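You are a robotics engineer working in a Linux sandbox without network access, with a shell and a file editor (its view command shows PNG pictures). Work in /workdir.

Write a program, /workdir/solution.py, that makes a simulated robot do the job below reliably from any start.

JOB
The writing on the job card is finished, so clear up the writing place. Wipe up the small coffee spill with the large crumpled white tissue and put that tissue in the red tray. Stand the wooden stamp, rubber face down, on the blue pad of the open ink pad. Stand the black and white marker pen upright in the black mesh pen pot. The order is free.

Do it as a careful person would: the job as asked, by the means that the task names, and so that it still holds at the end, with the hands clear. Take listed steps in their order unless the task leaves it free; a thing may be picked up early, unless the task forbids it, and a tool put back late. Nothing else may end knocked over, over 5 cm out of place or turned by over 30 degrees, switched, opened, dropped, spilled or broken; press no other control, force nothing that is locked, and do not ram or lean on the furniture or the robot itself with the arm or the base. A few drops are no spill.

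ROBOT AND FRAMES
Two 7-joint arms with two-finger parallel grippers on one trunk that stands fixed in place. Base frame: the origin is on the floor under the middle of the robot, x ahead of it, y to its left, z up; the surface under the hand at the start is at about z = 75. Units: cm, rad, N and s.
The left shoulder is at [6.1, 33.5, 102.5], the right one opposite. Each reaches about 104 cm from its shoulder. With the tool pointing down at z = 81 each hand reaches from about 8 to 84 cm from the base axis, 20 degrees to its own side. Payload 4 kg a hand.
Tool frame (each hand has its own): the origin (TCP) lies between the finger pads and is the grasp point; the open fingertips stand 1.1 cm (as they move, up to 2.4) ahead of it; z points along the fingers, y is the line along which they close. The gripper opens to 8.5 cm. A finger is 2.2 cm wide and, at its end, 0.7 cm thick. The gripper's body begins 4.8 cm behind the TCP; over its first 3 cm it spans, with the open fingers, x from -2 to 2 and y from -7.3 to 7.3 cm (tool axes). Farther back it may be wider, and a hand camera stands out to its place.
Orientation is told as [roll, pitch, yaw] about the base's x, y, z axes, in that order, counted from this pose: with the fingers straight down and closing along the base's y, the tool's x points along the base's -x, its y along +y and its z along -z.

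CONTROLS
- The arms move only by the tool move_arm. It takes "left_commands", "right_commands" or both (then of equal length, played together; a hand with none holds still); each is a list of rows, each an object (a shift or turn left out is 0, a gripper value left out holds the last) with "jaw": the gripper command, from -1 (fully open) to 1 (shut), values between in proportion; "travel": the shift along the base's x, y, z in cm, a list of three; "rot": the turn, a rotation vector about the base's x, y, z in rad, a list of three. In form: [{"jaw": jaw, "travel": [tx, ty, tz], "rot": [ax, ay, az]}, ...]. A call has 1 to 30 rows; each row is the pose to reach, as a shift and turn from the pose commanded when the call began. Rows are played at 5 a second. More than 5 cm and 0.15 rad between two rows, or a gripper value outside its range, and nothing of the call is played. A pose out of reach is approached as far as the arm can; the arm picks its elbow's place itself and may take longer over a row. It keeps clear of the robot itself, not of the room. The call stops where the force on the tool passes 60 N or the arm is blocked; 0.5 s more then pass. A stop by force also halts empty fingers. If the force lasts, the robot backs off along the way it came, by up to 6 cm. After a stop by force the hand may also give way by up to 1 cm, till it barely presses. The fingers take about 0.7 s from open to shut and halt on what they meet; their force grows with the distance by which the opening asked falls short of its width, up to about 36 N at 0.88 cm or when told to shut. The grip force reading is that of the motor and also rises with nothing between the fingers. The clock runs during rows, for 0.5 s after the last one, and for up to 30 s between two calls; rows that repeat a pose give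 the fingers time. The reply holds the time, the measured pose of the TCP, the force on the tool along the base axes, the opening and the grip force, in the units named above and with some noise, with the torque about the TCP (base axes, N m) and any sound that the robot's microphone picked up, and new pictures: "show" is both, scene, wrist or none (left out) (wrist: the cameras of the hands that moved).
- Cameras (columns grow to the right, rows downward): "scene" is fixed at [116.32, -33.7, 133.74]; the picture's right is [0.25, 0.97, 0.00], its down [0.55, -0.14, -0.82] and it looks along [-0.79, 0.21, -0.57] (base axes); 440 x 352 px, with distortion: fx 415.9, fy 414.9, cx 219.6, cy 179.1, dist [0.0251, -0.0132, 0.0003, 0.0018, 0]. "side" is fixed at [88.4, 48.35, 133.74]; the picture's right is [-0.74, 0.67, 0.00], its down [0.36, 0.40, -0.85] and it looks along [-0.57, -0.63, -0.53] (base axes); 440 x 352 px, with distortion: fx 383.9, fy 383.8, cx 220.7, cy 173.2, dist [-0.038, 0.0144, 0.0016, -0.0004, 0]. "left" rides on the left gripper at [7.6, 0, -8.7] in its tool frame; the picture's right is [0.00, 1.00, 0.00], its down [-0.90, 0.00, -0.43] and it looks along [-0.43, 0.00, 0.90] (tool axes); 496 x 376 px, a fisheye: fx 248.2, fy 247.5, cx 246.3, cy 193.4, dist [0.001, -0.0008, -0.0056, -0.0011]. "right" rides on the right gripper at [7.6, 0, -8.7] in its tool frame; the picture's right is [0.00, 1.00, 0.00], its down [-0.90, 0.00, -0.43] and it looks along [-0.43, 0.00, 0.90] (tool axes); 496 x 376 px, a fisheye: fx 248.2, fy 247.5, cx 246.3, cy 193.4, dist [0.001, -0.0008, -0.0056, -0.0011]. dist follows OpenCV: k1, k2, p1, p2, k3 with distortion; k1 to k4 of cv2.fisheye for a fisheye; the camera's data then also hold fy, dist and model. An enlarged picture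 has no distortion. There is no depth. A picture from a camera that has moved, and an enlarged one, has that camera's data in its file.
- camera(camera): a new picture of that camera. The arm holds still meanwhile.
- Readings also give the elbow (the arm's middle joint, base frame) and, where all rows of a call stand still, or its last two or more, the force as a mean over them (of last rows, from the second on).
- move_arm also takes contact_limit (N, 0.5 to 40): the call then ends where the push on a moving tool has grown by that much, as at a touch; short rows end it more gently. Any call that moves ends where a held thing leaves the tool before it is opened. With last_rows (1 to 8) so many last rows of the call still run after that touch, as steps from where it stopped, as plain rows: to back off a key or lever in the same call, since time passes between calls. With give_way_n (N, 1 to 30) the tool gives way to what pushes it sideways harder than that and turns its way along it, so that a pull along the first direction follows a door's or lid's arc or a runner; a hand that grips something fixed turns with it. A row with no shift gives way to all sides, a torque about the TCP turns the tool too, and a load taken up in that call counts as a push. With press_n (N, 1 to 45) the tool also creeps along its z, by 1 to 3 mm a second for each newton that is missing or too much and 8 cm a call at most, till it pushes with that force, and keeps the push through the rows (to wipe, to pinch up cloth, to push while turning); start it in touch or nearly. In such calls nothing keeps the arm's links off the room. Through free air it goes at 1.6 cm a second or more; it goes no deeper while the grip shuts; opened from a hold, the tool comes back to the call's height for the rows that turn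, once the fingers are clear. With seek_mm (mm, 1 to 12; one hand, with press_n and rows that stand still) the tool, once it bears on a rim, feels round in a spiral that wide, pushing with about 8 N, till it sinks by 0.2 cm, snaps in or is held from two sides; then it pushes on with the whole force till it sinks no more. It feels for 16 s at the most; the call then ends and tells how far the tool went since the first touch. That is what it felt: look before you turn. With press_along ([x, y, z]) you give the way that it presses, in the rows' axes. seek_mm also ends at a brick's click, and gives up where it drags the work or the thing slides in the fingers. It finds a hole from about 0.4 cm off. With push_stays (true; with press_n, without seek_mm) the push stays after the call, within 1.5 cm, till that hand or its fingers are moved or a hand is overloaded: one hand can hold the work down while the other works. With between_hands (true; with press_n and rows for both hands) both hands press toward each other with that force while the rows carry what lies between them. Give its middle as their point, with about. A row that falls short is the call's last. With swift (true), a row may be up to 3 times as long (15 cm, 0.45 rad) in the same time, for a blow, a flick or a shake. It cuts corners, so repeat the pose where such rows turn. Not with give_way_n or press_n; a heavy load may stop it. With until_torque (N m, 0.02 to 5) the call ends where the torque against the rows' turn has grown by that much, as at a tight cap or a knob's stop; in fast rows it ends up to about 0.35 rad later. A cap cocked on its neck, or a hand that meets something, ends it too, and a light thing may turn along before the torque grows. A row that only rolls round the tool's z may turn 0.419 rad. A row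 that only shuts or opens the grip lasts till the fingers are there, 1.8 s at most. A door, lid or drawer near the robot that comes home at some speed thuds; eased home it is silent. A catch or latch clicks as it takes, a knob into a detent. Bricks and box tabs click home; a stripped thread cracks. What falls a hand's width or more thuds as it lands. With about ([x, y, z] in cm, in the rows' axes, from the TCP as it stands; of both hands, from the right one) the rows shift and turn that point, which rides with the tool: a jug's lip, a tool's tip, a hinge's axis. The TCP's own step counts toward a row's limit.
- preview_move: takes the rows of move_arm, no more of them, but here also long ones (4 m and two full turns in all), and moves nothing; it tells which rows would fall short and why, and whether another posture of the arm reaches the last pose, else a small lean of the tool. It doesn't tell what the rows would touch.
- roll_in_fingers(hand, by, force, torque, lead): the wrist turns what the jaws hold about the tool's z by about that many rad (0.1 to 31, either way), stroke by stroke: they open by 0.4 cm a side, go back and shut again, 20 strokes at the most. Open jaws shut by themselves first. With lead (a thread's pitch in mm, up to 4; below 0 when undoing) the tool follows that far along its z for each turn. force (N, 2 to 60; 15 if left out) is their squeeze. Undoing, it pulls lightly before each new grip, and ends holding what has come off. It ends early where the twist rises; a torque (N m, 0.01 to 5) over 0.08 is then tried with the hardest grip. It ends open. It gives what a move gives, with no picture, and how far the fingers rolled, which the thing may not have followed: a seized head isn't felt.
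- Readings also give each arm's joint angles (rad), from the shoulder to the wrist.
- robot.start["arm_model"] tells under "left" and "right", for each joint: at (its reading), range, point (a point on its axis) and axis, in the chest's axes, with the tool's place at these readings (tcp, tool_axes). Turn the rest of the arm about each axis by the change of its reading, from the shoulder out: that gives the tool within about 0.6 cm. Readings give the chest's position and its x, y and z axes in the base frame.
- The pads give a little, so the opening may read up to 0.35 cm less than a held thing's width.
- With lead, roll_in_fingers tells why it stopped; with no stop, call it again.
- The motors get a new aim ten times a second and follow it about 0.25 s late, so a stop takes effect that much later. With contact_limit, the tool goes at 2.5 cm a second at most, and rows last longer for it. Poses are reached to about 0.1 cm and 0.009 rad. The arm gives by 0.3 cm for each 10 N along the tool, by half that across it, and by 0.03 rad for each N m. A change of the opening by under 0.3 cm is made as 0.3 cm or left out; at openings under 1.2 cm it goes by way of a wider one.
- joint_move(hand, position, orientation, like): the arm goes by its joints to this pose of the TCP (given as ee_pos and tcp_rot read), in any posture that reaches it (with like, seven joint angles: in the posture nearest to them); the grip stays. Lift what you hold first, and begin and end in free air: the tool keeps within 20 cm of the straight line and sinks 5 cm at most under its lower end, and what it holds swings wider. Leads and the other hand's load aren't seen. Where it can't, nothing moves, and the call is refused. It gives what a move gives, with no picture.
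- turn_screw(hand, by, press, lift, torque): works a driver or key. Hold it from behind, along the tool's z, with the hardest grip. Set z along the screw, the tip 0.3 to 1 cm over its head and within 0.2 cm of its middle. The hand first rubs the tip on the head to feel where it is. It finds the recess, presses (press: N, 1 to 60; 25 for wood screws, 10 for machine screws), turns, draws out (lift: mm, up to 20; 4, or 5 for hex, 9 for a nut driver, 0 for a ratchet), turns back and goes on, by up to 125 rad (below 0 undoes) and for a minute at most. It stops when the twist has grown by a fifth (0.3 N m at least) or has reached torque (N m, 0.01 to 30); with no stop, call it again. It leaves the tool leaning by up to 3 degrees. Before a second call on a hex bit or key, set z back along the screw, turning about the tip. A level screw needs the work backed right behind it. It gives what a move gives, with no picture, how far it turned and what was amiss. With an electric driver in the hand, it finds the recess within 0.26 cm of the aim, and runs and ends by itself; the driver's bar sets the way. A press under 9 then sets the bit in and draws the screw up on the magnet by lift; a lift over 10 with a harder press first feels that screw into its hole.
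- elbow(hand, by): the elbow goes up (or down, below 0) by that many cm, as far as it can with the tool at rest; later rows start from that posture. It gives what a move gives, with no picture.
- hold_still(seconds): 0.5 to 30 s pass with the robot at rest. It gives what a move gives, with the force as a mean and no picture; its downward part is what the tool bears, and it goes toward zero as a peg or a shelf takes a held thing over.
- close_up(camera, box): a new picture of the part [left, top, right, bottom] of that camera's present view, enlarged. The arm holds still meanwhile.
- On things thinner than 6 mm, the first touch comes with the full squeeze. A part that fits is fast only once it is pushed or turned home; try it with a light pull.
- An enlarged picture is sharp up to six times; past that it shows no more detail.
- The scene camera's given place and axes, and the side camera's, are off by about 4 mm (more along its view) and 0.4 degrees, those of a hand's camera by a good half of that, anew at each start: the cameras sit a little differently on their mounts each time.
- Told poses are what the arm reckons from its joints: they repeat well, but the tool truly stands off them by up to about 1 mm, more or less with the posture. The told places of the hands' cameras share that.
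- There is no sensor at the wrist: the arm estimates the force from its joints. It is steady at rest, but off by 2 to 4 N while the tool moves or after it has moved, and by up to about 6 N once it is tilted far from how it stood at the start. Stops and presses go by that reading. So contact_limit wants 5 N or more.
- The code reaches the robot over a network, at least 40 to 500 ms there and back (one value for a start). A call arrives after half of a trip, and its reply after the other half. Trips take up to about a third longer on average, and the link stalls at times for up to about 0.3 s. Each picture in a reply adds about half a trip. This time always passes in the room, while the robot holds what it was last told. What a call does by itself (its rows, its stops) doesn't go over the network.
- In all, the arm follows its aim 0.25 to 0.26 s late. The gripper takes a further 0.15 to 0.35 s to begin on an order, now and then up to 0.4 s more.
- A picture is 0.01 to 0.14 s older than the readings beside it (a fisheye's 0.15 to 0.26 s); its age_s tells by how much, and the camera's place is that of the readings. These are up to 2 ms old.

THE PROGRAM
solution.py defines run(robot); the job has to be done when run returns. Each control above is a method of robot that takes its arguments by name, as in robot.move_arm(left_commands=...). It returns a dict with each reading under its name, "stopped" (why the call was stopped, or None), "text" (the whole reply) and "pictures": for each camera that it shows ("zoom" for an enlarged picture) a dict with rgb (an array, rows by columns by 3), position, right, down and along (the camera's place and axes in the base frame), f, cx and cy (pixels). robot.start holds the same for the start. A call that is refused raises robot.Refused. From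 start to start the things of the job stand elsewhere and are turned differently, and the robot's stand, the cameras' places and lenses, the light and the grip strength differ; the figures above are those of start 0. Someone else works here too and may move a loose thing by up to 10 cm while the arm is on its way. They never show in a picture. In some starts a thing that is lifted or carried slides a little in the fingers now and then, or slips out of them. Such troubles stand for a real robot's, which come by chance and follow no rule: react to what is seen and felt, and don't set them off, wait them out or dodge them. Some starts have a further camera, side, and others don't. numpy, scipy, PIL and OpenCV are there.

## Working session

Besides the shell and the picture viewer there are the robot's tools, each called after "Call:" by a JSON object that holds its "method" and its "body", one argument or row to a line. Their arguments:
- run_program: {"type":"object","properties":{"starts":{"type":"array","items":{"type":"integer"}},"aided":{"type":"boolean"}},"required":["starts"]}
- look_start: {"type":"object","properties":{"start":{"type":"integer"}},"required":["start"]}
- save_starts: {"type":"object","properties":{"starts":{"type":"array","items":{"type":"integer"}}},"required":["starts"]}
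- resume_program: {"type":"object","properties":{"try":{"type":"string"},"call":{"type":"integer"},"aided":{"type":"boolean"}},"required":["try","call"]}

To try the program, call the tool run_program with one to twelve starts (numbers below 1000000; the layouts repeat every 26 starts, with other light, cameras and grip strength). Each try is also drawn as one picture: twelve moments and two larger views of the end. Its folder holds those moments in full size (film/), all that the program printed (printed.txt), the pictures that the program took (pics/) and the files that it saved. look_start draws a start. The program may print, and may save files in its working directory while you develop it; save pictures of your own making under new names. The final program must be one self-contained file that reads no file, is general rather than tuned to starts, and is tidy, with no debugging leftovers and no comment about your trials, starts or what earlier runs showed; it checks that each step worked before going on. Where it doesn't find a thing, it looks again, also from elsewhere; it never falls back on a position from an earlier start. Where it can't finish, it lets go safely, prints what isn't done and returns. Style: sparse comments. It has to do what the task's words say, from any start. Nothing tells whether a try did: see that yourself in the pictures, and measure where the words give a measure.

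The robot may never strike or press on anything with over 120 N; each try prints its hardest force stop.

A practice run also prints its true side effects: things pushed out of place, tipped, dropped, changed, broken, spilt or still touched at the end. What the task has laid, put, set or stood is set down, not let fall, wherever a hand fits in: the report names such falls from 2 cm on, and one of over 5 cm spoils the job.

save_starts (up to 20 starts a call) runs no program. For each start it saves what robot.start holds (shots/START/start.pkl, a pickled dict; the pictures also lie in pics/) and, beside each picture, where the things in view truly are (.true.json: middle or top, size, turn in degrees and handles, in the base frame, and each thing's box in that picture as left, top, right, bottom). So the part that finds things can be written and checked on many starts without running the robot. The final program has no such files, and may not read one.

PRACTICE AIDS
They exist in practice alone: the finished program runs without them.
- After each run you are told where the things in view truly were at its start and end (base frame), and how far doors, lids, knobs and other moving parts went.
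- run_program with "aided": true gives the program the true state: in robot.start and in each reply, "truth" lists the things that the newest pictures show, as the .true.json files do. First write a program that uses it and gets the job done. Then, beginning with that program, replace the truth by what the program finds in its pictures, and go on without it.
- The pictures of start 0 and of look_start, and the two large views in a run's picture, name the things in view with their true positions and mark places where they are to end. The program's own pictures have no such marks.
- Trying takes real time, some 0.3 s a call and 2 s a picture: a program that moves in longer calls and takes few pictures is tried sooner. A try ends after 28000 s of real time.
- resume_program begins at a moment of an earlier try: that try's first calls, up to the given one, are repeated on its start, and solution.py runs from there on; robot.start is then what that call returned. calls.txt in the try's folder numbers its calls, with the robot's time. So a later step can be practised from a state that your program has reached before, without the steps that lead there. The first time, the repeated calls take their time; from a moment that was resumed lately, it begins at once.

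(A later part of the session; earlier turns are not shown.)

```bash
cd /workdir; mkdir -p dev; cat > dev/truth.py <<'E'
import json,glob,pickle
def truth(s):
    out={}
    for f in sorted(glob.glob(f'/workdir/shots/{s}/pics/*.true.json')):
        for t in json.load(open(f))['things']:
            k=t['name']+('' if 'centre' in t else '_top')
            out.setdefault(k,t)
    return out
def start(s): return pickle.load(open(f'/workdir/shots/{s}/start.pkl','rb'))
E
cd dev; python3 -c "
from truth import *
for s in range(40):
    T=truth(s);S=start(s)
    print(s,list(S['pictures']),S['left_ee_pos'],S['right_ee_pos'],S['left_tcp_rot'],S['chest position'], S['pictures']['scene']['position'])
    for k in ['large crumpled tissue','rubber stamp','marker pen','job card','ink pad_top','pen pot','red reject tray']:
        t=T.get(k)
        if t: print('     ',k,t.get('centre',t.get('top')),t.get('size'),t.get('yaw'),t.get('tilt'),t.get('top_z',''),t.get('lies_open',''))
        else: print('     ',k,None)
    print('     ',[(k,t.get('centre')) for k,t in T.items() if k not in ['large crumpled tissue','rubber stamp','marker pen','job card','ink pad_top','pen pot','red reject tray','ink pad','pen pot_top','reject tray_top']])
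" | head -250 | cut -c1-420
```

```text
0 ['scene', 'right', 'left', 'side'] [53.04, 11.9, 102.02] [46.65, -27.86, 103.41] [0.0, 0.0, 0.0] [-0.01, -0.01, 102.49] [116.32 -33.7  133.74]
      large crumpled tissue [60.1, 3.2, 76.3] None None None 77.8 0.29
      rubber stamp [37.5, 11.5, 78.9] [6.0, 3.2, 7.8] 76.0 0  
      marker pen [50.0, 11.0, 75.9] [13.5, 2.0, 1.8] 90.0 0  
      job card [50.0, 11.0, 75.0] [12.7, 9.0, 0.0] -94.0 0  
      ink pad_top [50.3, -18.5, 76.4] [9.6, 5.8] 100.0 None  
      pen pot [49.4, -41.0, 79.9] [8.0, 8.0, 9.8] 133.0 0  
      red reject tray [64.0, -39.2, 76.4] [11.0, 8.5, 2.8] 0.0 0  
      [('flask cup', [79.0, 25.0, 98.2]), ('mug', [74.0, 11.0, 79.7]), ('vacuum flask', [79.0, 25.0, 87.6]), ('packing carton right flap', [67.3, -56.3, 86.3]), ('white tub lid', [80.0, -35.0, 82.9]), ('white parts tub', [80.0, -35.0, 79.0])]
1 ['scene', 'right', 'left', 'side'] [45.79, 4.18, 99.04] [49.92, -37.93, 103.95] [0.0, 0.0, 0.0] [0.0, -0.0, 102.49] [ 98.51  16.11 155.19]
      large crumpled tissue [55.1, 3.1, 76.3] None None None 77.8 0.29
      rubber stamp [31.5, -12.2, 78.9] [6.0, 3.2, 7.8] 178.0 0  
      marker pen [45.0, 11.0, 75.9] [13.5, 2.0, 1.8] 90.0 0  
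      job card [45.0, 11.0, 75.0] [12.7, 9.0, 0.0] -94.0 0  
      ink pad_top [43.9, -21.8, 76.4] [9.6, 5.8] 0.0 None  
      pen pot [38.8, -37.9, 79.9] [8.0, 8.0, 9.8] 33.0 0  
      red reject tray [62.7, -47.6, 76.4] [11.0, 8.5, 2.8] -6.0 0  
      [('packing carton right flap', [62.3, -56.3, 86.3]), ('mug', [69.0, 11.0, 79.7]), ('white tub lid', [75.0, -35.0, 82.9]), ('flask cup', [74.0, 25.0, 98.2]), ('white parts tub', [75.0, -35.0, 79.0]), ('packing carton back flap', [52.5, -70.5, 86.8])]
2 ['scene', 'right', 'left', 'side'] [53.86, 7.45, 103.61] [45.57, -38.95, 108.82] [0.002, -0.002, 0.0] [-0.0, -0.0, 102.48] [104.97 -36.13 133.33]
      large crumpled tissue [50.1, 3.1, 76.3] None None None 77.8 0.29
      rubber stamp [32.4, 0.8, 78.9] [6.0, 3.2, 7.8] -62.0 0  
      marker pen [40.0, 11.0, 75.9] [13.5, 2.0, 1.8] 90.0 0  
      job card [40.0, 11.0, 75.0] [12.7, 9.0, 0.0] -94.0 0  
      ink pad_top [30.1, -19.5, 76.4] [9.6, 5.8] -47.0 None  
      pen pot [53.2, -22.4, 79.9] [8.0, 8.0, 9.8] 2.0 0  
      red reject tray [48.3, -42.0, 76.4] [11.0, 8.5, 2.8] -4.0 0  
      [('flask cup', [69.0, 25.0, 98.2]), ('mug', [64.0, 11.0, 79.7]), ('vacuum flask', [69.0, 25.0, 87.6]), ('packing carton right flap', [57.3, -56.4, 86.3]), ('white tub lid', [70.0, -35.0, 82.9]), ('packing carton back flap', [47.5, -70.6, 86.8]), ('white parts tub', [70.0, -35.0, 79.0])]
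3 ['scene', 'right', 'left', 'side'] [45.69, 5.06, 99.47] [43.98, -44.71, 107.62] [0.0, 0.0, 0.0] [0.0, -0.0, 102.47] [ 95.1   -5.66 160.07]
      large crumpled tissue [60.1, 3.1, 76.3] None None None 77.8 0.29
      rubber stamp [38.2, -8.0, 78.9] [6.0, 3.2, 7.8] -43.0 0  
      marker pen [50.0, 11.0, 75.9] [13.5, 2.0, 1.8] 90.0 0  
      job card [50.0, 11.0, 75.0] [12.7, 9.0, 0.0] -94.0 0  
      ink pad_top [36.2, -25.0, 76.4] [9.6, 5.8] -88.0 None  
      pen pot [43.2, -44.5, 79.9] [8.0, 8.0, 9.8] -154.0 0  
      red reject tray [59.7, -41.5, 76.4] [11.0, 8.5, 2.8] 77.0 0  
      [('packing carton right flap', [67.3, -56.4, 86.3]), ('packing carton back flap', [57.5, -70.6, 86.8]), ('mug', [74.0, 11.0, 79.7]), ('flask cup', [79.0, 25.0, 98.2]), ('vacuum flask', [79.0, 25.0, 87.6]), ('white tub lid', [80.0, -35.0, 82.9])]
4 ['scene', 'right', 'left', 'side'] [44.52, 11.25, 106.95] [51.25, -36.08, 102.96] [0.0, 0.001, 0.0] [-0.01, -0.0, 102.48] [ 13.85 -63.75 154.63]
      large crumpled tissue [55.1, 8.1, 76.3] None None None 77.8 0.29
      rubber stamp [30.0, 4.3, 78.9] [6.0, 3.2, 7.8] -88.0 0  
      marker pen [45.0, 16.0, 75.9] [13.5, 2.0, 1.8] 90.0 0  
      job card [45.0, 16.0, 75.0] [12.7, 9.0, 0.0] -94.0 0  
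      ink pad_top [44.8, -14.3, 76.4] [9.6, 5.8] 88.0 None  
      pen pot [45.7, -27.2, 79.9] [8.0, 8.0, 9.8] 103.0 0  
      red reject tray [58.4, -28.5, 76.4] [11.0, 8.5, 2.8] 94.0 0  
      [('packing carton right flap', [62.3, -51.4, 86.3]), ('white tub lid', [75.0, -30.0, 82.9]), ('packing carton back flap', [52.5, -65.6, 86.8]), ('white parts tub', [75.0, -30.0, 79.0]), ('flask cup', [74.0, 30.0, 98.2]), ('mug', [69.0, 16.0, 79.7])]
5 ['scene', 'right', 'left', 'side'] [44.53, 11.35, 109.55] [48.88, -23.78, 100.12] [0.0, 0.0, 0.0] [-0.02, 0.01, 102.49] [ 95.21 -48.45 142.23]
      large crumpled tissue [50.1, 8.1, 76.3] None None None 77.8 0.29
      rubber stamp [25.1, 15.2, 78.9] [6.0, 3.2, 7.8] 27.0 0  
      marker pen [40.0, 16.0, 75.9] [13.5, 2.0, 1.8] 90.0 0  
      job card [40.0, 16.0, 75.0] [12.7, 9.0, 0.0] -94.0 0  
      ink pad_top [37.6, -12.7, 76.4] [9.6, 5.8] 75.0 None  
      pen pot [54.0, -39.5, 79.9] [8.0, 8.0, 9.8] -9.0 0  
      red reject tray [52.6, -24.1, 76.4] [11.0, 8.5, 2.8] -81.0 0  
      [('white tub lid', [70.0, -30.0, 82.9]), ('white parts tub', [70.0, -30.0, 79.0]), ('packing carton right flap', [57.3, -51.4, 86.3]), ('flask cup', [69.0, 30.0, 98.2]), ('mug', [64.0, 16.0, 79.7]), ('vacuum flask', [69.0, 30.0, 87.6])]
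6 ['scene', 'right', 'left', 'side'] [53.59, 9.02, 100.98] [43.66, -45.01, 108.24] [0.0, 0.0, 0.0] [-0.02, 0.01, 102.45] [ 47.69  59.83 133.65]
      large crumpled tissue [50.1, 3.1, 76.3] None None None 77.8 0.29
      rubber stamp [28.1, -7.3, 78.9] [6.0, 3.2, 7.8] 114.0 0  
      marker pen [40.0, 11.0, 75.9] [13.5, 2.0, 1.8] 90.0 0  
      job card [40.0, 11.0, 75.0] [12.7, 9.0, 0.0] -94.0 0  
      ink pad_top [41.0, -14.5, 76.4] [9.6, 5.8] -36.0 None  
      pen pot [27.8, -44.5, 79.9] [8.0, 8.0, 9.8] -18.0 0  
      red reject tray [54.1, -36.7, 76.4] [11.0, 8.5, 2.8] 31.0 0  
      [('flask cup', [69.0, 25.0, 98.2]), ('mug', [64.0, 11.0, 79.7]), ('vacuum flask', [69.0, 25.0, 87.6]), ('packing carton right flap', [57.3, -56.4, 86.3]), ('packing carton back flap', [47.5, -70.6, 86.8]), ('white tub lid', [70.0, -35.0, 82.9])]
7 ['scene', 'right', 'left', 'side'] [54.29, 1.87, 106.11] [49.09, -45.11, 106.03] [0.0, 0.0, 0.002] [0.01, -0.01, 102.49] [ 96.51 -37.76 161.54]
      large crumpled tissue [60.1, -1.8, 76.3] None None None 77.8 0.29
      rubber stamp [44.5, -11.3, 78.9] [6.0, 3.2, 7.8] 175.0 0  
      marker pen [50.0, 6.0, 75.9] [13.5, 2.0, 1.8] 90.0 0  
      job card [50.0, 6.0, 75.0] [12.7, 9.0, 0.0] -94.0 0  
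      ink pad_top [46.4, -20.0, 76.4] [9.6, 5.8] -90.0 None  
      pen pot [65.3, -48.9, 79.9] [8.0, 8.0, 9.8] -163.0 0  
      red reject tray [64.1, -34.2, 76.4] [11.0, 8.5, 2.8] -179.0 0  
      [('packing carton right flap', [67.3, -61.3, 86.3]), ('flask cup', [79.0, 20.0, 98.2]), ('mug', [74.0, 6.0, 79.7]), ('vacuum flask', [79.0, 20.0, 87.6]), ('packing carton back flap', [57.5, -75.5, 86.8]), ('white tub lid', [80.0, -40.0, 82.9])]
8 ['scene', 'right', 'left', 'side'] [43.72, 14.3, 105.62] [42.34, -17.87, 107.28] [0.0, 0.0, 0.0] [0.01, 0.01, 102.49] [ 97.67 -39.85 141.03]
      large crumpled tissue [55.1, 8.1, 76.3] None None None 77.8 0.29
      rubber stamp [32.9, 21.0, 78.9] [6.0, 3.2, 7.8] -146.0 0  
      marker pen [45.0, 16.0, 75.9] [13.5, 2.0, 1.8] 90.0 0  
      job card [45.0, 16.0, 75.0] [12.7, 9.0, 0.0] -94.0 0  
      ink pad_top [37.2, 0.4, 76.4] [9.6, 5.8] 177.0 None  
      pen pot [34.8, -34.4, 79.9] [8.0, 8.0, 9.8] -152.0 0  
      red reject tray [40.7, -19.1, 76.4] [11.0, 8.5, 2.8] -146.0 0  
      [('flask cup', [74.0, 30.0, 98.2]), ('mug', [69.0, 16.0, 79.7]), ('vacuum flask', [74.0, 30.0, 87.6]), ('white tub lid', [75.0, -30.0, 82.9]), ('packing carton right flap', [62.3, -51.3, 86.3])]
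9 ['scene', 'right', 'left', 'side'] [45.32, 7.72, 109.39] [39.8, -23.02, 109.89] [0.0, 0.002, 0.004] [0.01, -0.0, 102.5] [112.52 -15.5  149.25]
      large crumpled tissue [60.1, 3.2, 76.3] None None None 77.8 0.29
      rubber stamp [63.1, 12.5, 78.9] [6.0, 3.2, 7.8] 119.0 0  
      marker pen [50.0, 11.0, 75.9] [13.5, 2.0, 1.8] 90.0 0  
      job card [50.0, 11.0, 75.0] [12.7, 9.0, 0.0] -94.0 0  
      ink pad_top [40.8, -11.7, 76.4] [9.6, 5.8] -17.0 None  
      pen pot [50.2, -44.2, 79.9] [8.0, 8.0, 9.8] -84.0 0  
      red reject tray None
      [('flask cup', [79.0, 25.0, 98.2]), ('mug', [74.0, 11.0, 79.7]), ('vacuum flask', [79.0, 25.0, 87.6])]
10 ['scene', 'right', 'left', 'side'] [37.49, 3.41, 105.78] [43.73, -32.32, 105.81] [-0.002, 0.0, 0.0] [0.0, 0.02, 102.47] [ 67.79 -67.28 156.76]
      large crumpled tissue [55.1, 3.1, 76.3] None None None 77.8 0.29
      rubber stamp [32.5, -25.1, 78.9] [6.0, 3.2, 7.8] 126.0 0  
      marker pen [45.0, 11.0, 75.9] [13.5, 2.0, 1.8] 90.0 0  
      job card [45.0, 11.0, 75.0] [12.7, 9.0, 0.0] -94.0 0  
      ink pad_top [41.2, -8.3, 76.4] [9.6, 5.8] -119.0 None  
      pen pot [43.4, -52.5, 79.9] [8.0, 8.0, 9.8] 19.0 0  
      red reject tray [55.1, -34.5, 76.4] [11.0, 8.5, 2.8] -101.0 0  
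      [('packing carton right flap', [62.3, -56.3, 86.3]), ('white tub lid', [75.0, -35.0, 82.9]), ('white parts tub', [75.0, -35.0, 79.0]), ('mug', [69.0, 11.0, 79.7]), ('flask cup', [74.0, 25.0, 98.2]), ('packing carton back flap', [52.5, -70.5, 86.8])]
11 ['scene', 'right', 'left', 'side'] [37.57, 1.57, 102.85] [53.35, -51.15, 99.73] [0.0, 0.0, 0.0] [0.0, 0.0, 102.48] [ 90.21  40.43 134.89]
      large crumpled tissue [55.1, 3.1, 76.3] None None None 77.8 0.29
      rubber stamp [31.9, -15.1, 78.9] [6.0, 3.2, 7.8] 94.0 0  
      marker pen [45.0, 11.0, 75.9] [13.5, 2.0, 1.8] 90.0 0  
      job card [45.0, 11.0, 75.0] [12.7, 9.0, 0.0] -94.0 0  
      ink pad_top [48.4, -17.8, 76.4] [9.6, 5.8] 86.0 None  
      pen pot [38.0, -39.1, 79.9] [8.0, 8.0, 9.8] 130.0 0  
      red reject tray [54.4, -48.1, 76.4] [11.0, 8.5, 2.8] 106.0 0  
      [('packing carton right flap', [62.3, -56.3, 86.3]), ('packing carton back flap', [52.5, -70.5, 86.8]), ('packing carton front flap', [73.7, -69.4, 86.7]), ('packing carton', [63.0, -70.0, 78.1]), ('white tub lid', [75.0, -35.0, 82.9]), ('white parts tub', [75.0, -35.0, 79.0])]
12 ['scene', 'right', 'left', 'side'] [44.74, 10.47, 108.85] [52.62, -34.15, 100.58] [0.0, 0.0, 0.0] [0.01, 0.03, 102.47] [104.75  24.32 135.63]
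      large crumpled tissue [60.1, 3.2, 76.3] None None None 77.8 0.29
      rubber stamp [58.5, -8.4, 78.9] [6.0, 3.2, 7.8] 10.0 0  
      marker pen [50.0, 11.0, 75.9] [13.5, 2.0, 1.8] 90.0 0  
      job card [50.0, 11.0, 75.0] [12.7, 9.0, 0.0] -94.0 0  
      ink pad_top [42.5, -15.2, 76.4] [9.6, 5.8] 96.0 None  
      pen pot [55.7, -42.5, 79.9] [8.0, 8.0, 9.8] 0.0 0  
      red reject tray [66.8, -26.8, 76.4] [11.0, 8.5, 2.8] 21.0 0  
      [('packing carton right flap', [67.3, -56.3, 86.3]), ('white tub lid', [80.0, -35.0, 82.9]), ('white parts tub', [80.0, -35.0, 79.0]), ('flask cup', [79.0, 25.0, 98.2]), ('packing carton back flap', [57.5, -70.5, 86.8]), ('mug', [74.0, 11.0, 79.7])]
13 ['scene', 'right', 'left', 'side'] [44.86, 10.15, 103.69] [41.2, -20.45, 109.19] [0.0, 0.0, 0.0] [0.01, 0.02, 102.48] [114.23  10.96 141.05]
      large crumpled tissue [60.1, 8.2, 76.3] None None None 77.8 0.29
      rubber stamp [39.8, 8.9, 78.9] [6.0, 3.2, 7.8] -88.0 0  
      marker pen [50.0, 16.0, 75.9] [13.5, 2.0, 1.8] 90.0 0  
      job card [50.0, 16.0, 75.0] [12.7, 9.0, 0.0] -94.0 0  
      ink pad_top [50.0, -12.9, 76.4] [9.6, 5.8] 67.0 None  
      pen pot [63.9, -41.0, 79.9] [8.0, 8.0, 9.8] 173.0 0  
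      red reject tray [59.5, -29.7, 76.4] [11.0, 8.5, 2.8] -6.0 0  
      [('mug', [74.0, 16.0, 79.7]), ('flask cup', [79.0, 30.0, 98.2]), ('vacuum flask', [79.0, 30.0, 87.6])]
14 ['scene', 'right', 'left', 'side'] [37.59, 2.01, 99.16] [52.9, -39.13, 104.33] [0.0, 0.0, 0.005] [-0.01, -0.0, 102.47] [ 71.3   41.11 147.76]
      large crumpled tissue [55.1, 3.1, 76.3] None None None 77.8 0.29
      rubber stamp [49.5, -1.5, 78.9] [6.0, 3.2, 7.8] -59.0 0  
      marker pen [45.0, 11.0, 75.9] [13.5, 2.0, 1.8] 90.0 0  
      job card [45.0, 11.0, 75.0] [12.7, 9.0, 0.0] -94.0 0  
      ink pad_top [35.7, -24.5, 76.4] [9.6, 5.8] -46.0 None  
      pen pot [52.0, -46.1, 79.9] [8.0, 8.0, 9.8] 53.0 0  
      red reject tray [59.7, -28.8, 76.4] [11.0, 8.5, 2.8] -35.0 0  
      [('packing carton right flap', [62.3, -56.3, 86.3]), ('white tub lid', [75.0, -35.0, 82.9]), ('white parts tub', [75.0, -35.0, 79.0]), ('packing carton back flap', [52.5, -70.5, 86.8]), ('mug', [69.0, 11.0, 79.7]), ('packing carton front flap', [73.7, -69.4, 86.7])]
15 ['scene', 'right', 'left', 'side'] [54.02, 6.18, 109.57] [53.36, -53.09, 101.7] [0.0, 0.0, 0.002] [0.01, 0.01, 102.49] [122.78  47.89 156.24]
      large crumpled tissue [55.1, 3.1, 76.3] None None None 77.8 0.29
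      rubber stamp [30.1, -23.8, 78.9] [6.0, 3.2, 7.8] -126.0 0  
      marker pen [45.0, 11.0, 75.9] [13.5, 2.0, 1.8] 90.0 0  
      job card None
      ink pad_top [33.4, -8.3, 76.4] [9.6, 5.8] 14.0 None  
      pen pot [56.7, -50.2, 79.9] [8.0, 8.0, 9.8] 98.0 0  
      red reject tray [61.4, -29.8, 76.4] [11.0, 8.5, 2.8] -49.0 0  
      [('packing carton right flap', [62.3, -56.3, 86.3]), ('packing carton back flap', [52.5, -70.5, 86.8]), ('flask cup', [74.0, 25.0, 98.2]), ('packing carton front flap', [73.7, -69.4, 86.7]), ('packing carton', [63.0, -70.0, 78.1]), ('white tub lid', [75.0, -35.0, 82.9]), ('mug', [69.0, 11.0, 79.7]), ('packing carton left flap', [63.8, -83.8, 86.3])]
16 ['scene', 'right', 'left', 'side'] [52.5, 14.19, 101.1] [45.07, -30.38, 103.7] [0.0, 0.002, 0.004] [-0.01, 0.03, 102.47] [ 90.58 -28.34 163.3 ]
      large crumpled tissue [55.1, 3.1, 76.3] None None None 77.8 0.29
      rubber stamp [44.9, -0.6, 78.9] [6.0, 3.2, 7.8] -143.0 0  
      marker pen [45.0, 11.0, 75.9] [13.5, 2.0, 1.8] 90.0 0  
      job card [45.0, 11.0, 75.0] [12.7, 9.0, 0.0] -94.0 0  
      ink pad_top [36.4, -17.4, 76.4] [9.6, 5.8] -55.0 None  
      pen pot [61.3, -41.9, 79.9] [8.0, 8.0, 9.8] -146.0 0  
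      red reject tray [63.3, -21.1, 76.4] [11.0, 8.5, 2.8] 5.0 0  
      [('flask cup', [74.0, 25.0, 98.2]), ('mug', [69.0, 11.0, 79.7]), ('vacuum flask', [74.0, 25.0, 87.6]), ('packing carton right flap', [62.3, -56.3, 86.3]), ('white tub lid', [75.0, -35.0, 82.9]), ('clear clip base', [59.6, 43.1, 75.7])]
17 ['scene', 'right', 'left', 'side'] [54.01, 5.86, 107.97] [51.03, -41.23, 99.32] [0.0, 0.0, 0.0] [-0.01, 0.02, 102.48] [  1.92 -80.07 134.15]
      large crumpled tissue [60.1, 3.2, 76.3] None None None 77.8 0.29
      rubber stamp [35.0, 1.7, 78.9] [6.0, 3.2, 7.8] 65.0 0  
      marker pen [50.0, 11.0, 75.9] [13.5, 2.0, 1.8] 90.0 0  
      job card [50.0, 11.0, 75.0] [12.7, 9.0, 0.0] -94.0 0  
      ink pad_top [43.6, -15.5, 76.4] [9.6, 5.8] 39.0 None  
      pen pot [58.5, -42.5, 79.9] [8.0, 8.0, 9.8] 7.0 0  
      red reject tray [45.5, -30.3, 76.4] [11.0, 8.5, 2.8] -43.0 0  
      [('packing carton right flap', [67.3, -56.3, 86.3]), ('packing carton back flap', [57.5, -70.5, 86.8]), ('flask cup', [79.0, 25.0, 98.2]), ('white tub lid', [80.0, -35.0, 82.9]), ('mug', [74.0, 11.0, 79.7]), ('white parts tub', [80.0, -35.0, 79.0])]
18 ['scene', 'right', 'left', 'side'] [45.33, 7.69, 107.74] [48.85, -46.44, 108.36] [0.0, 0.0, 0.002] [0.03, 0.0, 102.48] [ 14.41 -81.05 137.27]
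      large crumpled tissue [55.1, -1.9, 76.3] None None None 77.8 0.29
      rubber stamp [35.0, 0.5, 78.9] [6.0, 3.2, 7.8] -85.0 0  
      marker pen [45.0, 6.0, 75.9] [13.5, 2.0, 1.8] 90.0 0  
      job card [45.0, 6.0, 75.0] [12.7, 9.0, 0.0] -94.0 0  
      ink pad_top [38.2, -22.9, 76.4] [9.6, 5.8] 43.0 None  
      pen pot [39.9, -42.1, 79.9] [8.0, 8.0, 9.8] 90.0 0  
      red reject tray [57.1, -28.3, 76.4] [11.0, 8.5, 2.8] 69.0 0  
      [('packing carton right flap', [62.3, -61.3, 86.3]), ('flask cup', [74.0, 20.0, 98.2]), ('packing carton back flap', [52.5, -75.5, 86.8]), ('white tub lid', [75.0, -40.0, 82.9]), ('mug', [69.0, 6.0, 79.7]), ('vacuum flask', [74.0, 20.0, 87.6]), ('white parts tub', [75.0, -40.0, 79.0])]
19 ['scene', 'right', 'left', 'side'] [44.52, 11.59, 109.63] [47.18, -27.02, 102.86] [0.0, 0.0, 0.002] [-0.02, 0.0, 102.47] [ 97.42 -50.56 137.61]
      large crumpled tissue [55.1, 8.1, 76.3] None None None 77.8 0.29
      rubber stamp [34.6, 7.8, 78.9] [6.0, 3.2, 7.8] 50.0 0  
      marker pen [45.0, 16.0, 75.9] [13.5, 2.0, 1.8] 90.0 0  
      job card [45.0, 16.0, 75.0] [12.7, 9.0, 0.0] -94.0 0  
      ink pad_top [31.8, -27.9, 76.4] [9.6, 5.8] 2.0 None  
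      pen pot [43.7, -41.8, 79.9] [8.0, 8.0, 9.8] -5.0 0  
      red reject tray [57.8, -30.0, 76.4] [11.0, 8.5, 2.8] -136.0 0  
      [('packing carton right flap', [62.3, -51.3, 86.3]), ('white tub lid', [75.0, -30.0, 82.9]), ('flask cup', [74.0, 30.0, 98.2]), ('white parts tub', [75.0, -30.0, 79.0]), ('mug', [69.0, 16.0, 79.7]), ('vacuum flask', [74.0, 30.0, 87.6])]
20 ['scene', 'right', 'left', 'side'] [37.5, 3.36, 101.58] [46.24, -42.38, 103.63] [-0.002, -0.002, 0.0] [-0.0, -0.0, 102.48] [ 76.05  40.38 133.59]
      large crumpled tissue [55.1, -1.9, 76.3] None None None 77.8 0.29
      rubber stamp [39.6, -4.8, 78.9] [6.0, 3.2, 7.8] 69.0 0  
      marker pen [45.0, 6.0, 75.9] [13.5, 2.0, 1.8] 90.0 0  
      job card [45.0, 6.0, 75.0] [12.7, 9.0, 0.0] -94.0 0  
      ink pad_top [37.3, -16.5, 76.4] [9.6, 5.8] 114.0 None  
      pen pot [37.9, -51.9, 79.9] [8.0, 8.0, 9.8] -76.0 0  
      red reject tray [61.9, -32.3, 76.4] [11.0, 8.5, 2.8] -84.0 0  
      [('packing carton right flap', [62.3, -61.4, 86.3]), ('white tub lid', [75.0, -40.0, 82.9]), ('packing carton back flap', [52.5, -75.6, 86.8]), ('white parts tub', [75.0, -40.0, 79.0]), ('mug', [69.0, 6.0, 79.7]), ('flask cup', [74.0, 20.0, 98.2])]
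21 ['scene', 'right', 'left', 'side'] [45.09, 8.75, 104.41] [44.57, -31.02, 108.26] [-0.002, 0.0, 0.0] [0.01, 0.01, 102.48] [ 87.07  19.16 153.25]
      large crumpled tissue [55.1, 8.1, 76.3] None None None 77.8 0.29
      rubber stamp [30.9, -8.1, 78.9] [6.0, 3.2, 7.8] 143.0 0  
      marker pen [45.0, 16.0, 75.9] [13.5, 2.0, 1.8] 90.0 0  
      job card [45.0, 16.0, 75.0] [12.7, 9.0, 0.0] -94.0 0  
      ink pad_top [34.1, -29.0, 76.4] [9.6, 5.8] 19.0 None  
      pen pot [45.4, -45.6, 79.9] [8.0, 8.0, 9.8] -75.0 0  
      red reject tray [48.8, -3.9, 76.4] [11.0, 8.5, 2.8] -6.0 0  
      [('packing carton right flap', [62.3, -51.3, 86.3]), ('mug', [69.0, 16.0, 79.7]), ('flask cup', [74.0, 30.0, 98.2]), ('white tub lid', [75.0, -30.0, 82.9]), ('vacuum flask', [74.0, 30.0, 87.6]), ('packing carton back flap', [52.5, -65.5, 86.8])]
22 ['scene', 'right', 'left', 'side'] [53.91, 6.74, 107.78] [53.37, -53.39, 101.99] [-0.002, -0.002, 0.0] [-0.02, -0.0, 102.48] [137.79 -29.55 160.64]
      large crumpled tissue [55.1, -1.9, 76.3] None None None 77.8 0.29
      rubber stamp [34.2, -0.9, 78.9] [6.0, 3.2, 7.8] 100.0 0  
      marker pen [45.0, 6.0, 75.9] [13.5, 2.0, 1.8] 90.0 0  
      job card [45.0, 6.0, 75.0] [12.7, 9.0, 0.0] -94.0 0  
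      ink pad_top [35.3, -22.4, 76.4] [9.6, 5.8] 13.0 None  
      pen pot [45.4, -43.7, 79.9] [8.0, 8.0, 9.8] 123.0 0  
      red reject tray [59.0, -44.5, 76.4] [11.0, 8.5, 2.8] 85.0 0  
      [('packing carton right flap', [62.3, -61.4, 86.3]), ('flask cup', [74.0, 20.0, 98.2]), ('packing carton back flap', [52.5, -75.6, 86.8]), ('white tub lid', [75.0, -40.0, 82.9]), ('vacuum flask', [74.0, 20.0, 87.6]), ('mug', [69.0, 6.0, 79.7]), ('packing carton front flap', [73.7, -74.4, 86.7])]
23 ['scene', 'right', 'left', 'side'] [53.8, 7.33, 105.28] [47.38, -41.07, 103.93] [-0.002, 0.0, 0.0] [-0.0, -0.0, 102.49] [ 96.63   6.34 153.1 ]
      large crumpled tissue [55.1, 3.1, 76.3] None None None 77.8 0.29
      rubber stamp [35.6, 8.0, 78.9] [6.0, 3.2, 7.8] -166.0 0  
      marker pen [45.0, 11.0, 75.9] [13.5, 2.0, 1.8] 90.0 0  
      job card [45.0, 11.0, 75.0] [12.7, 9.0, 0.0] -94.0 0  
      ink pad_top [36.1, -17.8, 76.4] [9.6, 5.8] 93.0 None  
      pen pot [42.6, -53.7, 79.9] [8.0, 8.0, 9.8] -170.0 0  
      red reject tray [57.5, -38.9, 76.4] [11.0, 8.5, 2.8] -178.0 0  
      [('flask cup', [74.0, 25.0, 98.2]), ('packing carton right flap', [62.3, -56.3, 86.3]), ('mug', [69.0, 11.0, 79.7]), ('vacuum flask', [74.0, 25.0, 87.6]), ('packing carton back flap', [52.5, -70.5, 86.8]), ('white tub lid', [75.0, -35.0, 82.9]), ('white parts tub', [75.0, -35.0, 79.0])]
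24 ['scene', 'right', 'left', 'side'] [54.36, -1.7, 107.89] [48.21, -57.74, 100.54] [-0.004, -0.002, -0.002] [-0.0, 0.01, 102.48] [ 86.99 -45.62 157.45]
      large crumpled tissue [50.1, -1.9, 76.3] None None None 77.8 0.29
      rubber stamp [24.4, -15.9, 78.9] [6.0, 3.2, 7.8] -31.0 0  
      marker pen [40.0, 6.0, 75.9] [13.5, 2.0, 1.8] 90.0 0  
      job card None
      ink pad_top [37.0, -13.7, 76.4] [9.6, 5.8] -111.0 None  
      pen pot None
      red reject tray [52.5, -47.3, 76.4] [11.0, 8.5, 2.8] 49.0 0  
      [('packing carton right flap', [57.3, -61.4, 86.3]), ('packing carton back flap', [47.5, -75.6, 86.8]), ('flask cup', [69.0, 20.0, 98.2]), ('packing carton front flap', [68.7, -74.4, 86.7]), ('packing carton', [58.0, -75.0, 78.1]), ('mug', [64.0, 6.0, 79.7]), ('white tub lid', [70.0, -40.0, 82.9]), ('vacuum flask', [69.0, 20.0, 87.6]), ('packing carton left flap', [58.7, -88.8, 86.3])]
25 ['scene', 'right', 'left', 'side'] [53.47, 9.7, 102.42] [46.78, -34.98, 101.09] [0.0, 0.0, 0.002] [0.02, -0.01, 102.47] [ 86.6  -34.09 167.2 ]
      large crumpled tissue [55.1, 3.1, 76.3] None None None 77.8 0.29
      rubber stamp [36.9, 14.0, 78.9] [6.0, 3.2, 7.8] 76.0 0  
      marker pen [45.0, 11.0, 75.9] [13.5, 2.0, 1.8] 90.0 0  
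      job card [45.0, 11.0, 75.0] [12.7, 9.0, 0.0] -94.0 0  
      ink pad_top [33.8, -18.7, 76.4] [9.6, 5.8] -1.0 None  
      pen pot [59.2, -48.9, 79.9] [8.0, 8.0, 9.8] -73.0 0  
      red reject tray [48.5, -16.5, 76.4] [11.0, 8.5, 2.8] -71.0 0  
      [('flask cup', [74.0, 25.0, 98.2]), ('mug', [69.0, 11.0, 79.7]), ('packing carton right flap', [62.3, -56.3, 86.3]), ('vacuum flask', [74.0, 25.0, 87.6]), ('white tub lid', [75.0, -35.0, 82.9]), ('white parts tub', [75.0, -35.0, 79.0])]
26 ['scene', 'right', 'left', 'side'] [45.5, 6.71, 105.74] [46.52, -39.16, 109.2] [0.0, 0.0, 0.0] [-0.0, 0.0, 102.49] [108.19  20.39 138.98]
      large crumpled tissue [60.1, 3.1, 76.3] None None None 77.8 0.29
      rubber stamp [37.5, 11.5, 78.9] [6.0, 3.2, 7.8] 76.0 0  
      marker pen [50.0, 11.0, 75.9] [13.5, 2.0, 1.8] 90.0 0  
      job card [50.0, 11.0, 75.0] [12.7, 9.0, 0.0] -94.0 0  
      ink pad_top [50.3, -18.5, 76.4] [9.6, 5.8] 100.0 None  
      pen pot [49.4, -41.0, 79.9] [8.0, 8.0, 9.8] 133.0 0  
      red reject tray [64.0, -39.2, 76.4] [11.0, 8.5, 2.8] 0.0 0  
      [('packing carton right flap', [67.3, -56.4, 86.3]), ('flask cup', [79.0, 25.0, 98.2]), ('mug', [74.0, 11.0, 79.7]), ('packing carton back flap', [57.5, -70.6, 86.8]), ('white tub lid', [80.0, -35.0, 82.9]), ('vacuum flask', [79.0, 25.0, 87.6])]
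27 ['scene', 'right', 'left', 'side'] [53.88, 7.32, 108.9] [48.95, -40.71, 106.11] [0.0, -0.002, 0.0] [-0.01, -0.02, 102.47] [116.77  -0.38 139.88]
      large crumpled tissue [55.1, 3.1, 76.3] None None None 77.8 0.29
      rubber stamp [31.5, -12.2, 78.9] [6.0, 3.2, 7.8] 178.0 0  
      marker pen [45.0, 11.0, 75.9] [13.5, 2.0, 1.8] 90.0 0  
      job card [45.0, 11.0, 75.0] [12.7, 9.0, 0.0] -94.0 0  
      ink pad_top [43.9, -21.8, 76.4] [9.6, 5.8] 0.0 None  
      pen pot [38.8, -37.9, 79.9] [8.0, 8.0, 9.8] 33.0 0  Traceback (most recent call last):
  File "<string>", line 10, in <module>
    print('     ',[(k,t.get('centre')) for k,t in T.items() if k not in ['large crumpled tissue','rubber stamp','marker pen','job card','ink pad_top','pen pot','red reject tray','ink pad','pen pot_top','reject tray_top']])
    ~~~~~^^^^^^^^^^^^^^^^^^^^^^^^^^^^^^^^^^^^^^^^^^^^^^^^^^^^^^^^^^^^^^^^^^^^^^^^^^^^^^^^^^^^^^^^^^^^^^^^^^^^^^^^^^^^^^^^^^^^^^^^^^^^^^^^^^^^^^^^^^^^^^^^^^^^^^^^^^^^^^^^^^^^^^^^^^^^^^^^^^^^^^^^^^^^^^^^^^^^^^^^^^^^^^^^^^^^^
BrokenPipeError: [Errno 32] Broken pipe
```

```bash
cd /workdir/dev; python3 -c "
from truth import *
import numpy as np, cv2
for name,rng in (('a',range(0,12)),('b',range(12,24)),('c',range(24,36))):
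    ims=[]
    for s in rng:
        im=start(s)['pictures']['scene']['rgb'][:,:,::-1].copy()
        im=cv2.resize(im,(440,352))
        cv2.putText(im,str(s),(5,20),0,0.7,(0,255,255),2)
        ims.append(im)
    cv2.imwrite(f'scene_{name}.png',np.vstack([np.hstack(ims[i:i+4]) for i in range(0,12,4)]))
"
```

```text
(no output)
```

View /workdir/dev/scene_a.png

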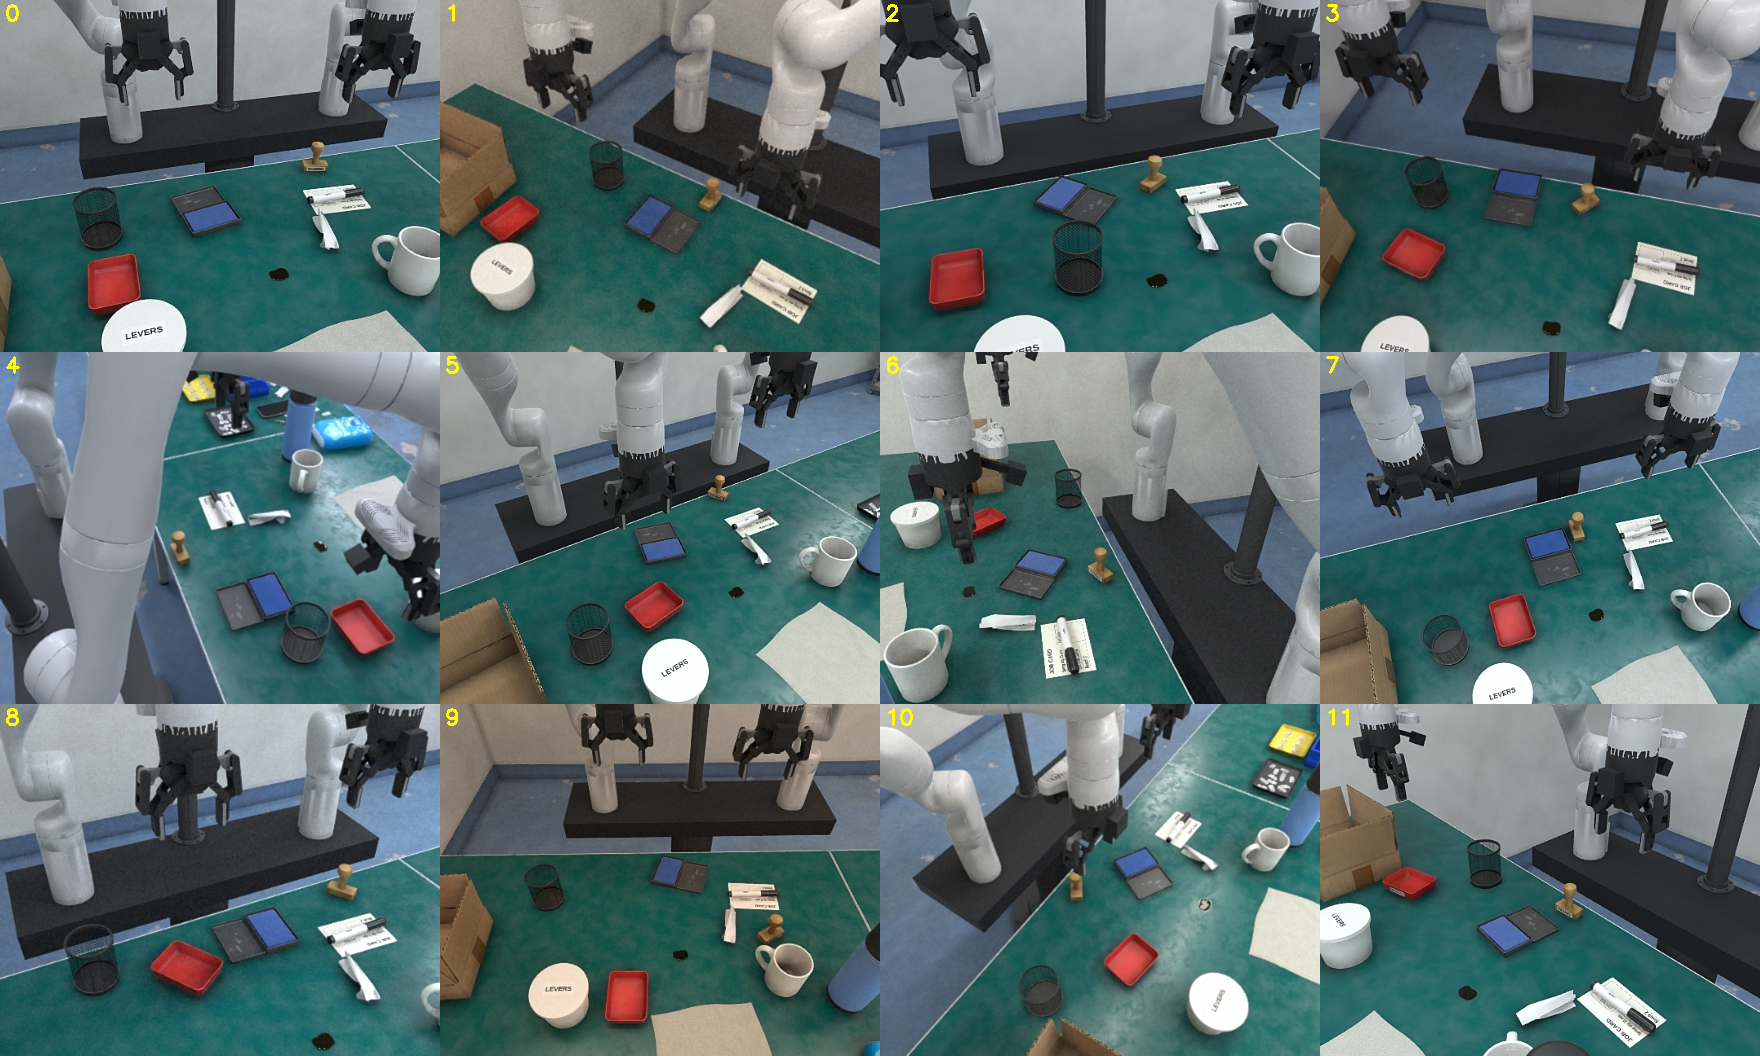

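```bash
cd /workdir/dev; python3 -c "
from truth import *
import numpy as np, cv2
for cam in ('left','right'):
  for name,rng in (('a',range(0,12)),('b',range(12,24))):
    ims=[]
    for s in rng:
        im=start(s)['pictures'][cam]['rgb'][:,:,::-1].copy()
        im=cv2.resize(im,(496,376))
        cv2.putText(im,str(s),(5,20),0,0.7,(0,255,255),2)
        ims.append(im)
    cv2.imwrite(f'{cam}_{name}.png',np.vstack([np.hstack(ims[i:i+4]) for i in range(0,12,4)]))
"
```

```text
(no output)
```

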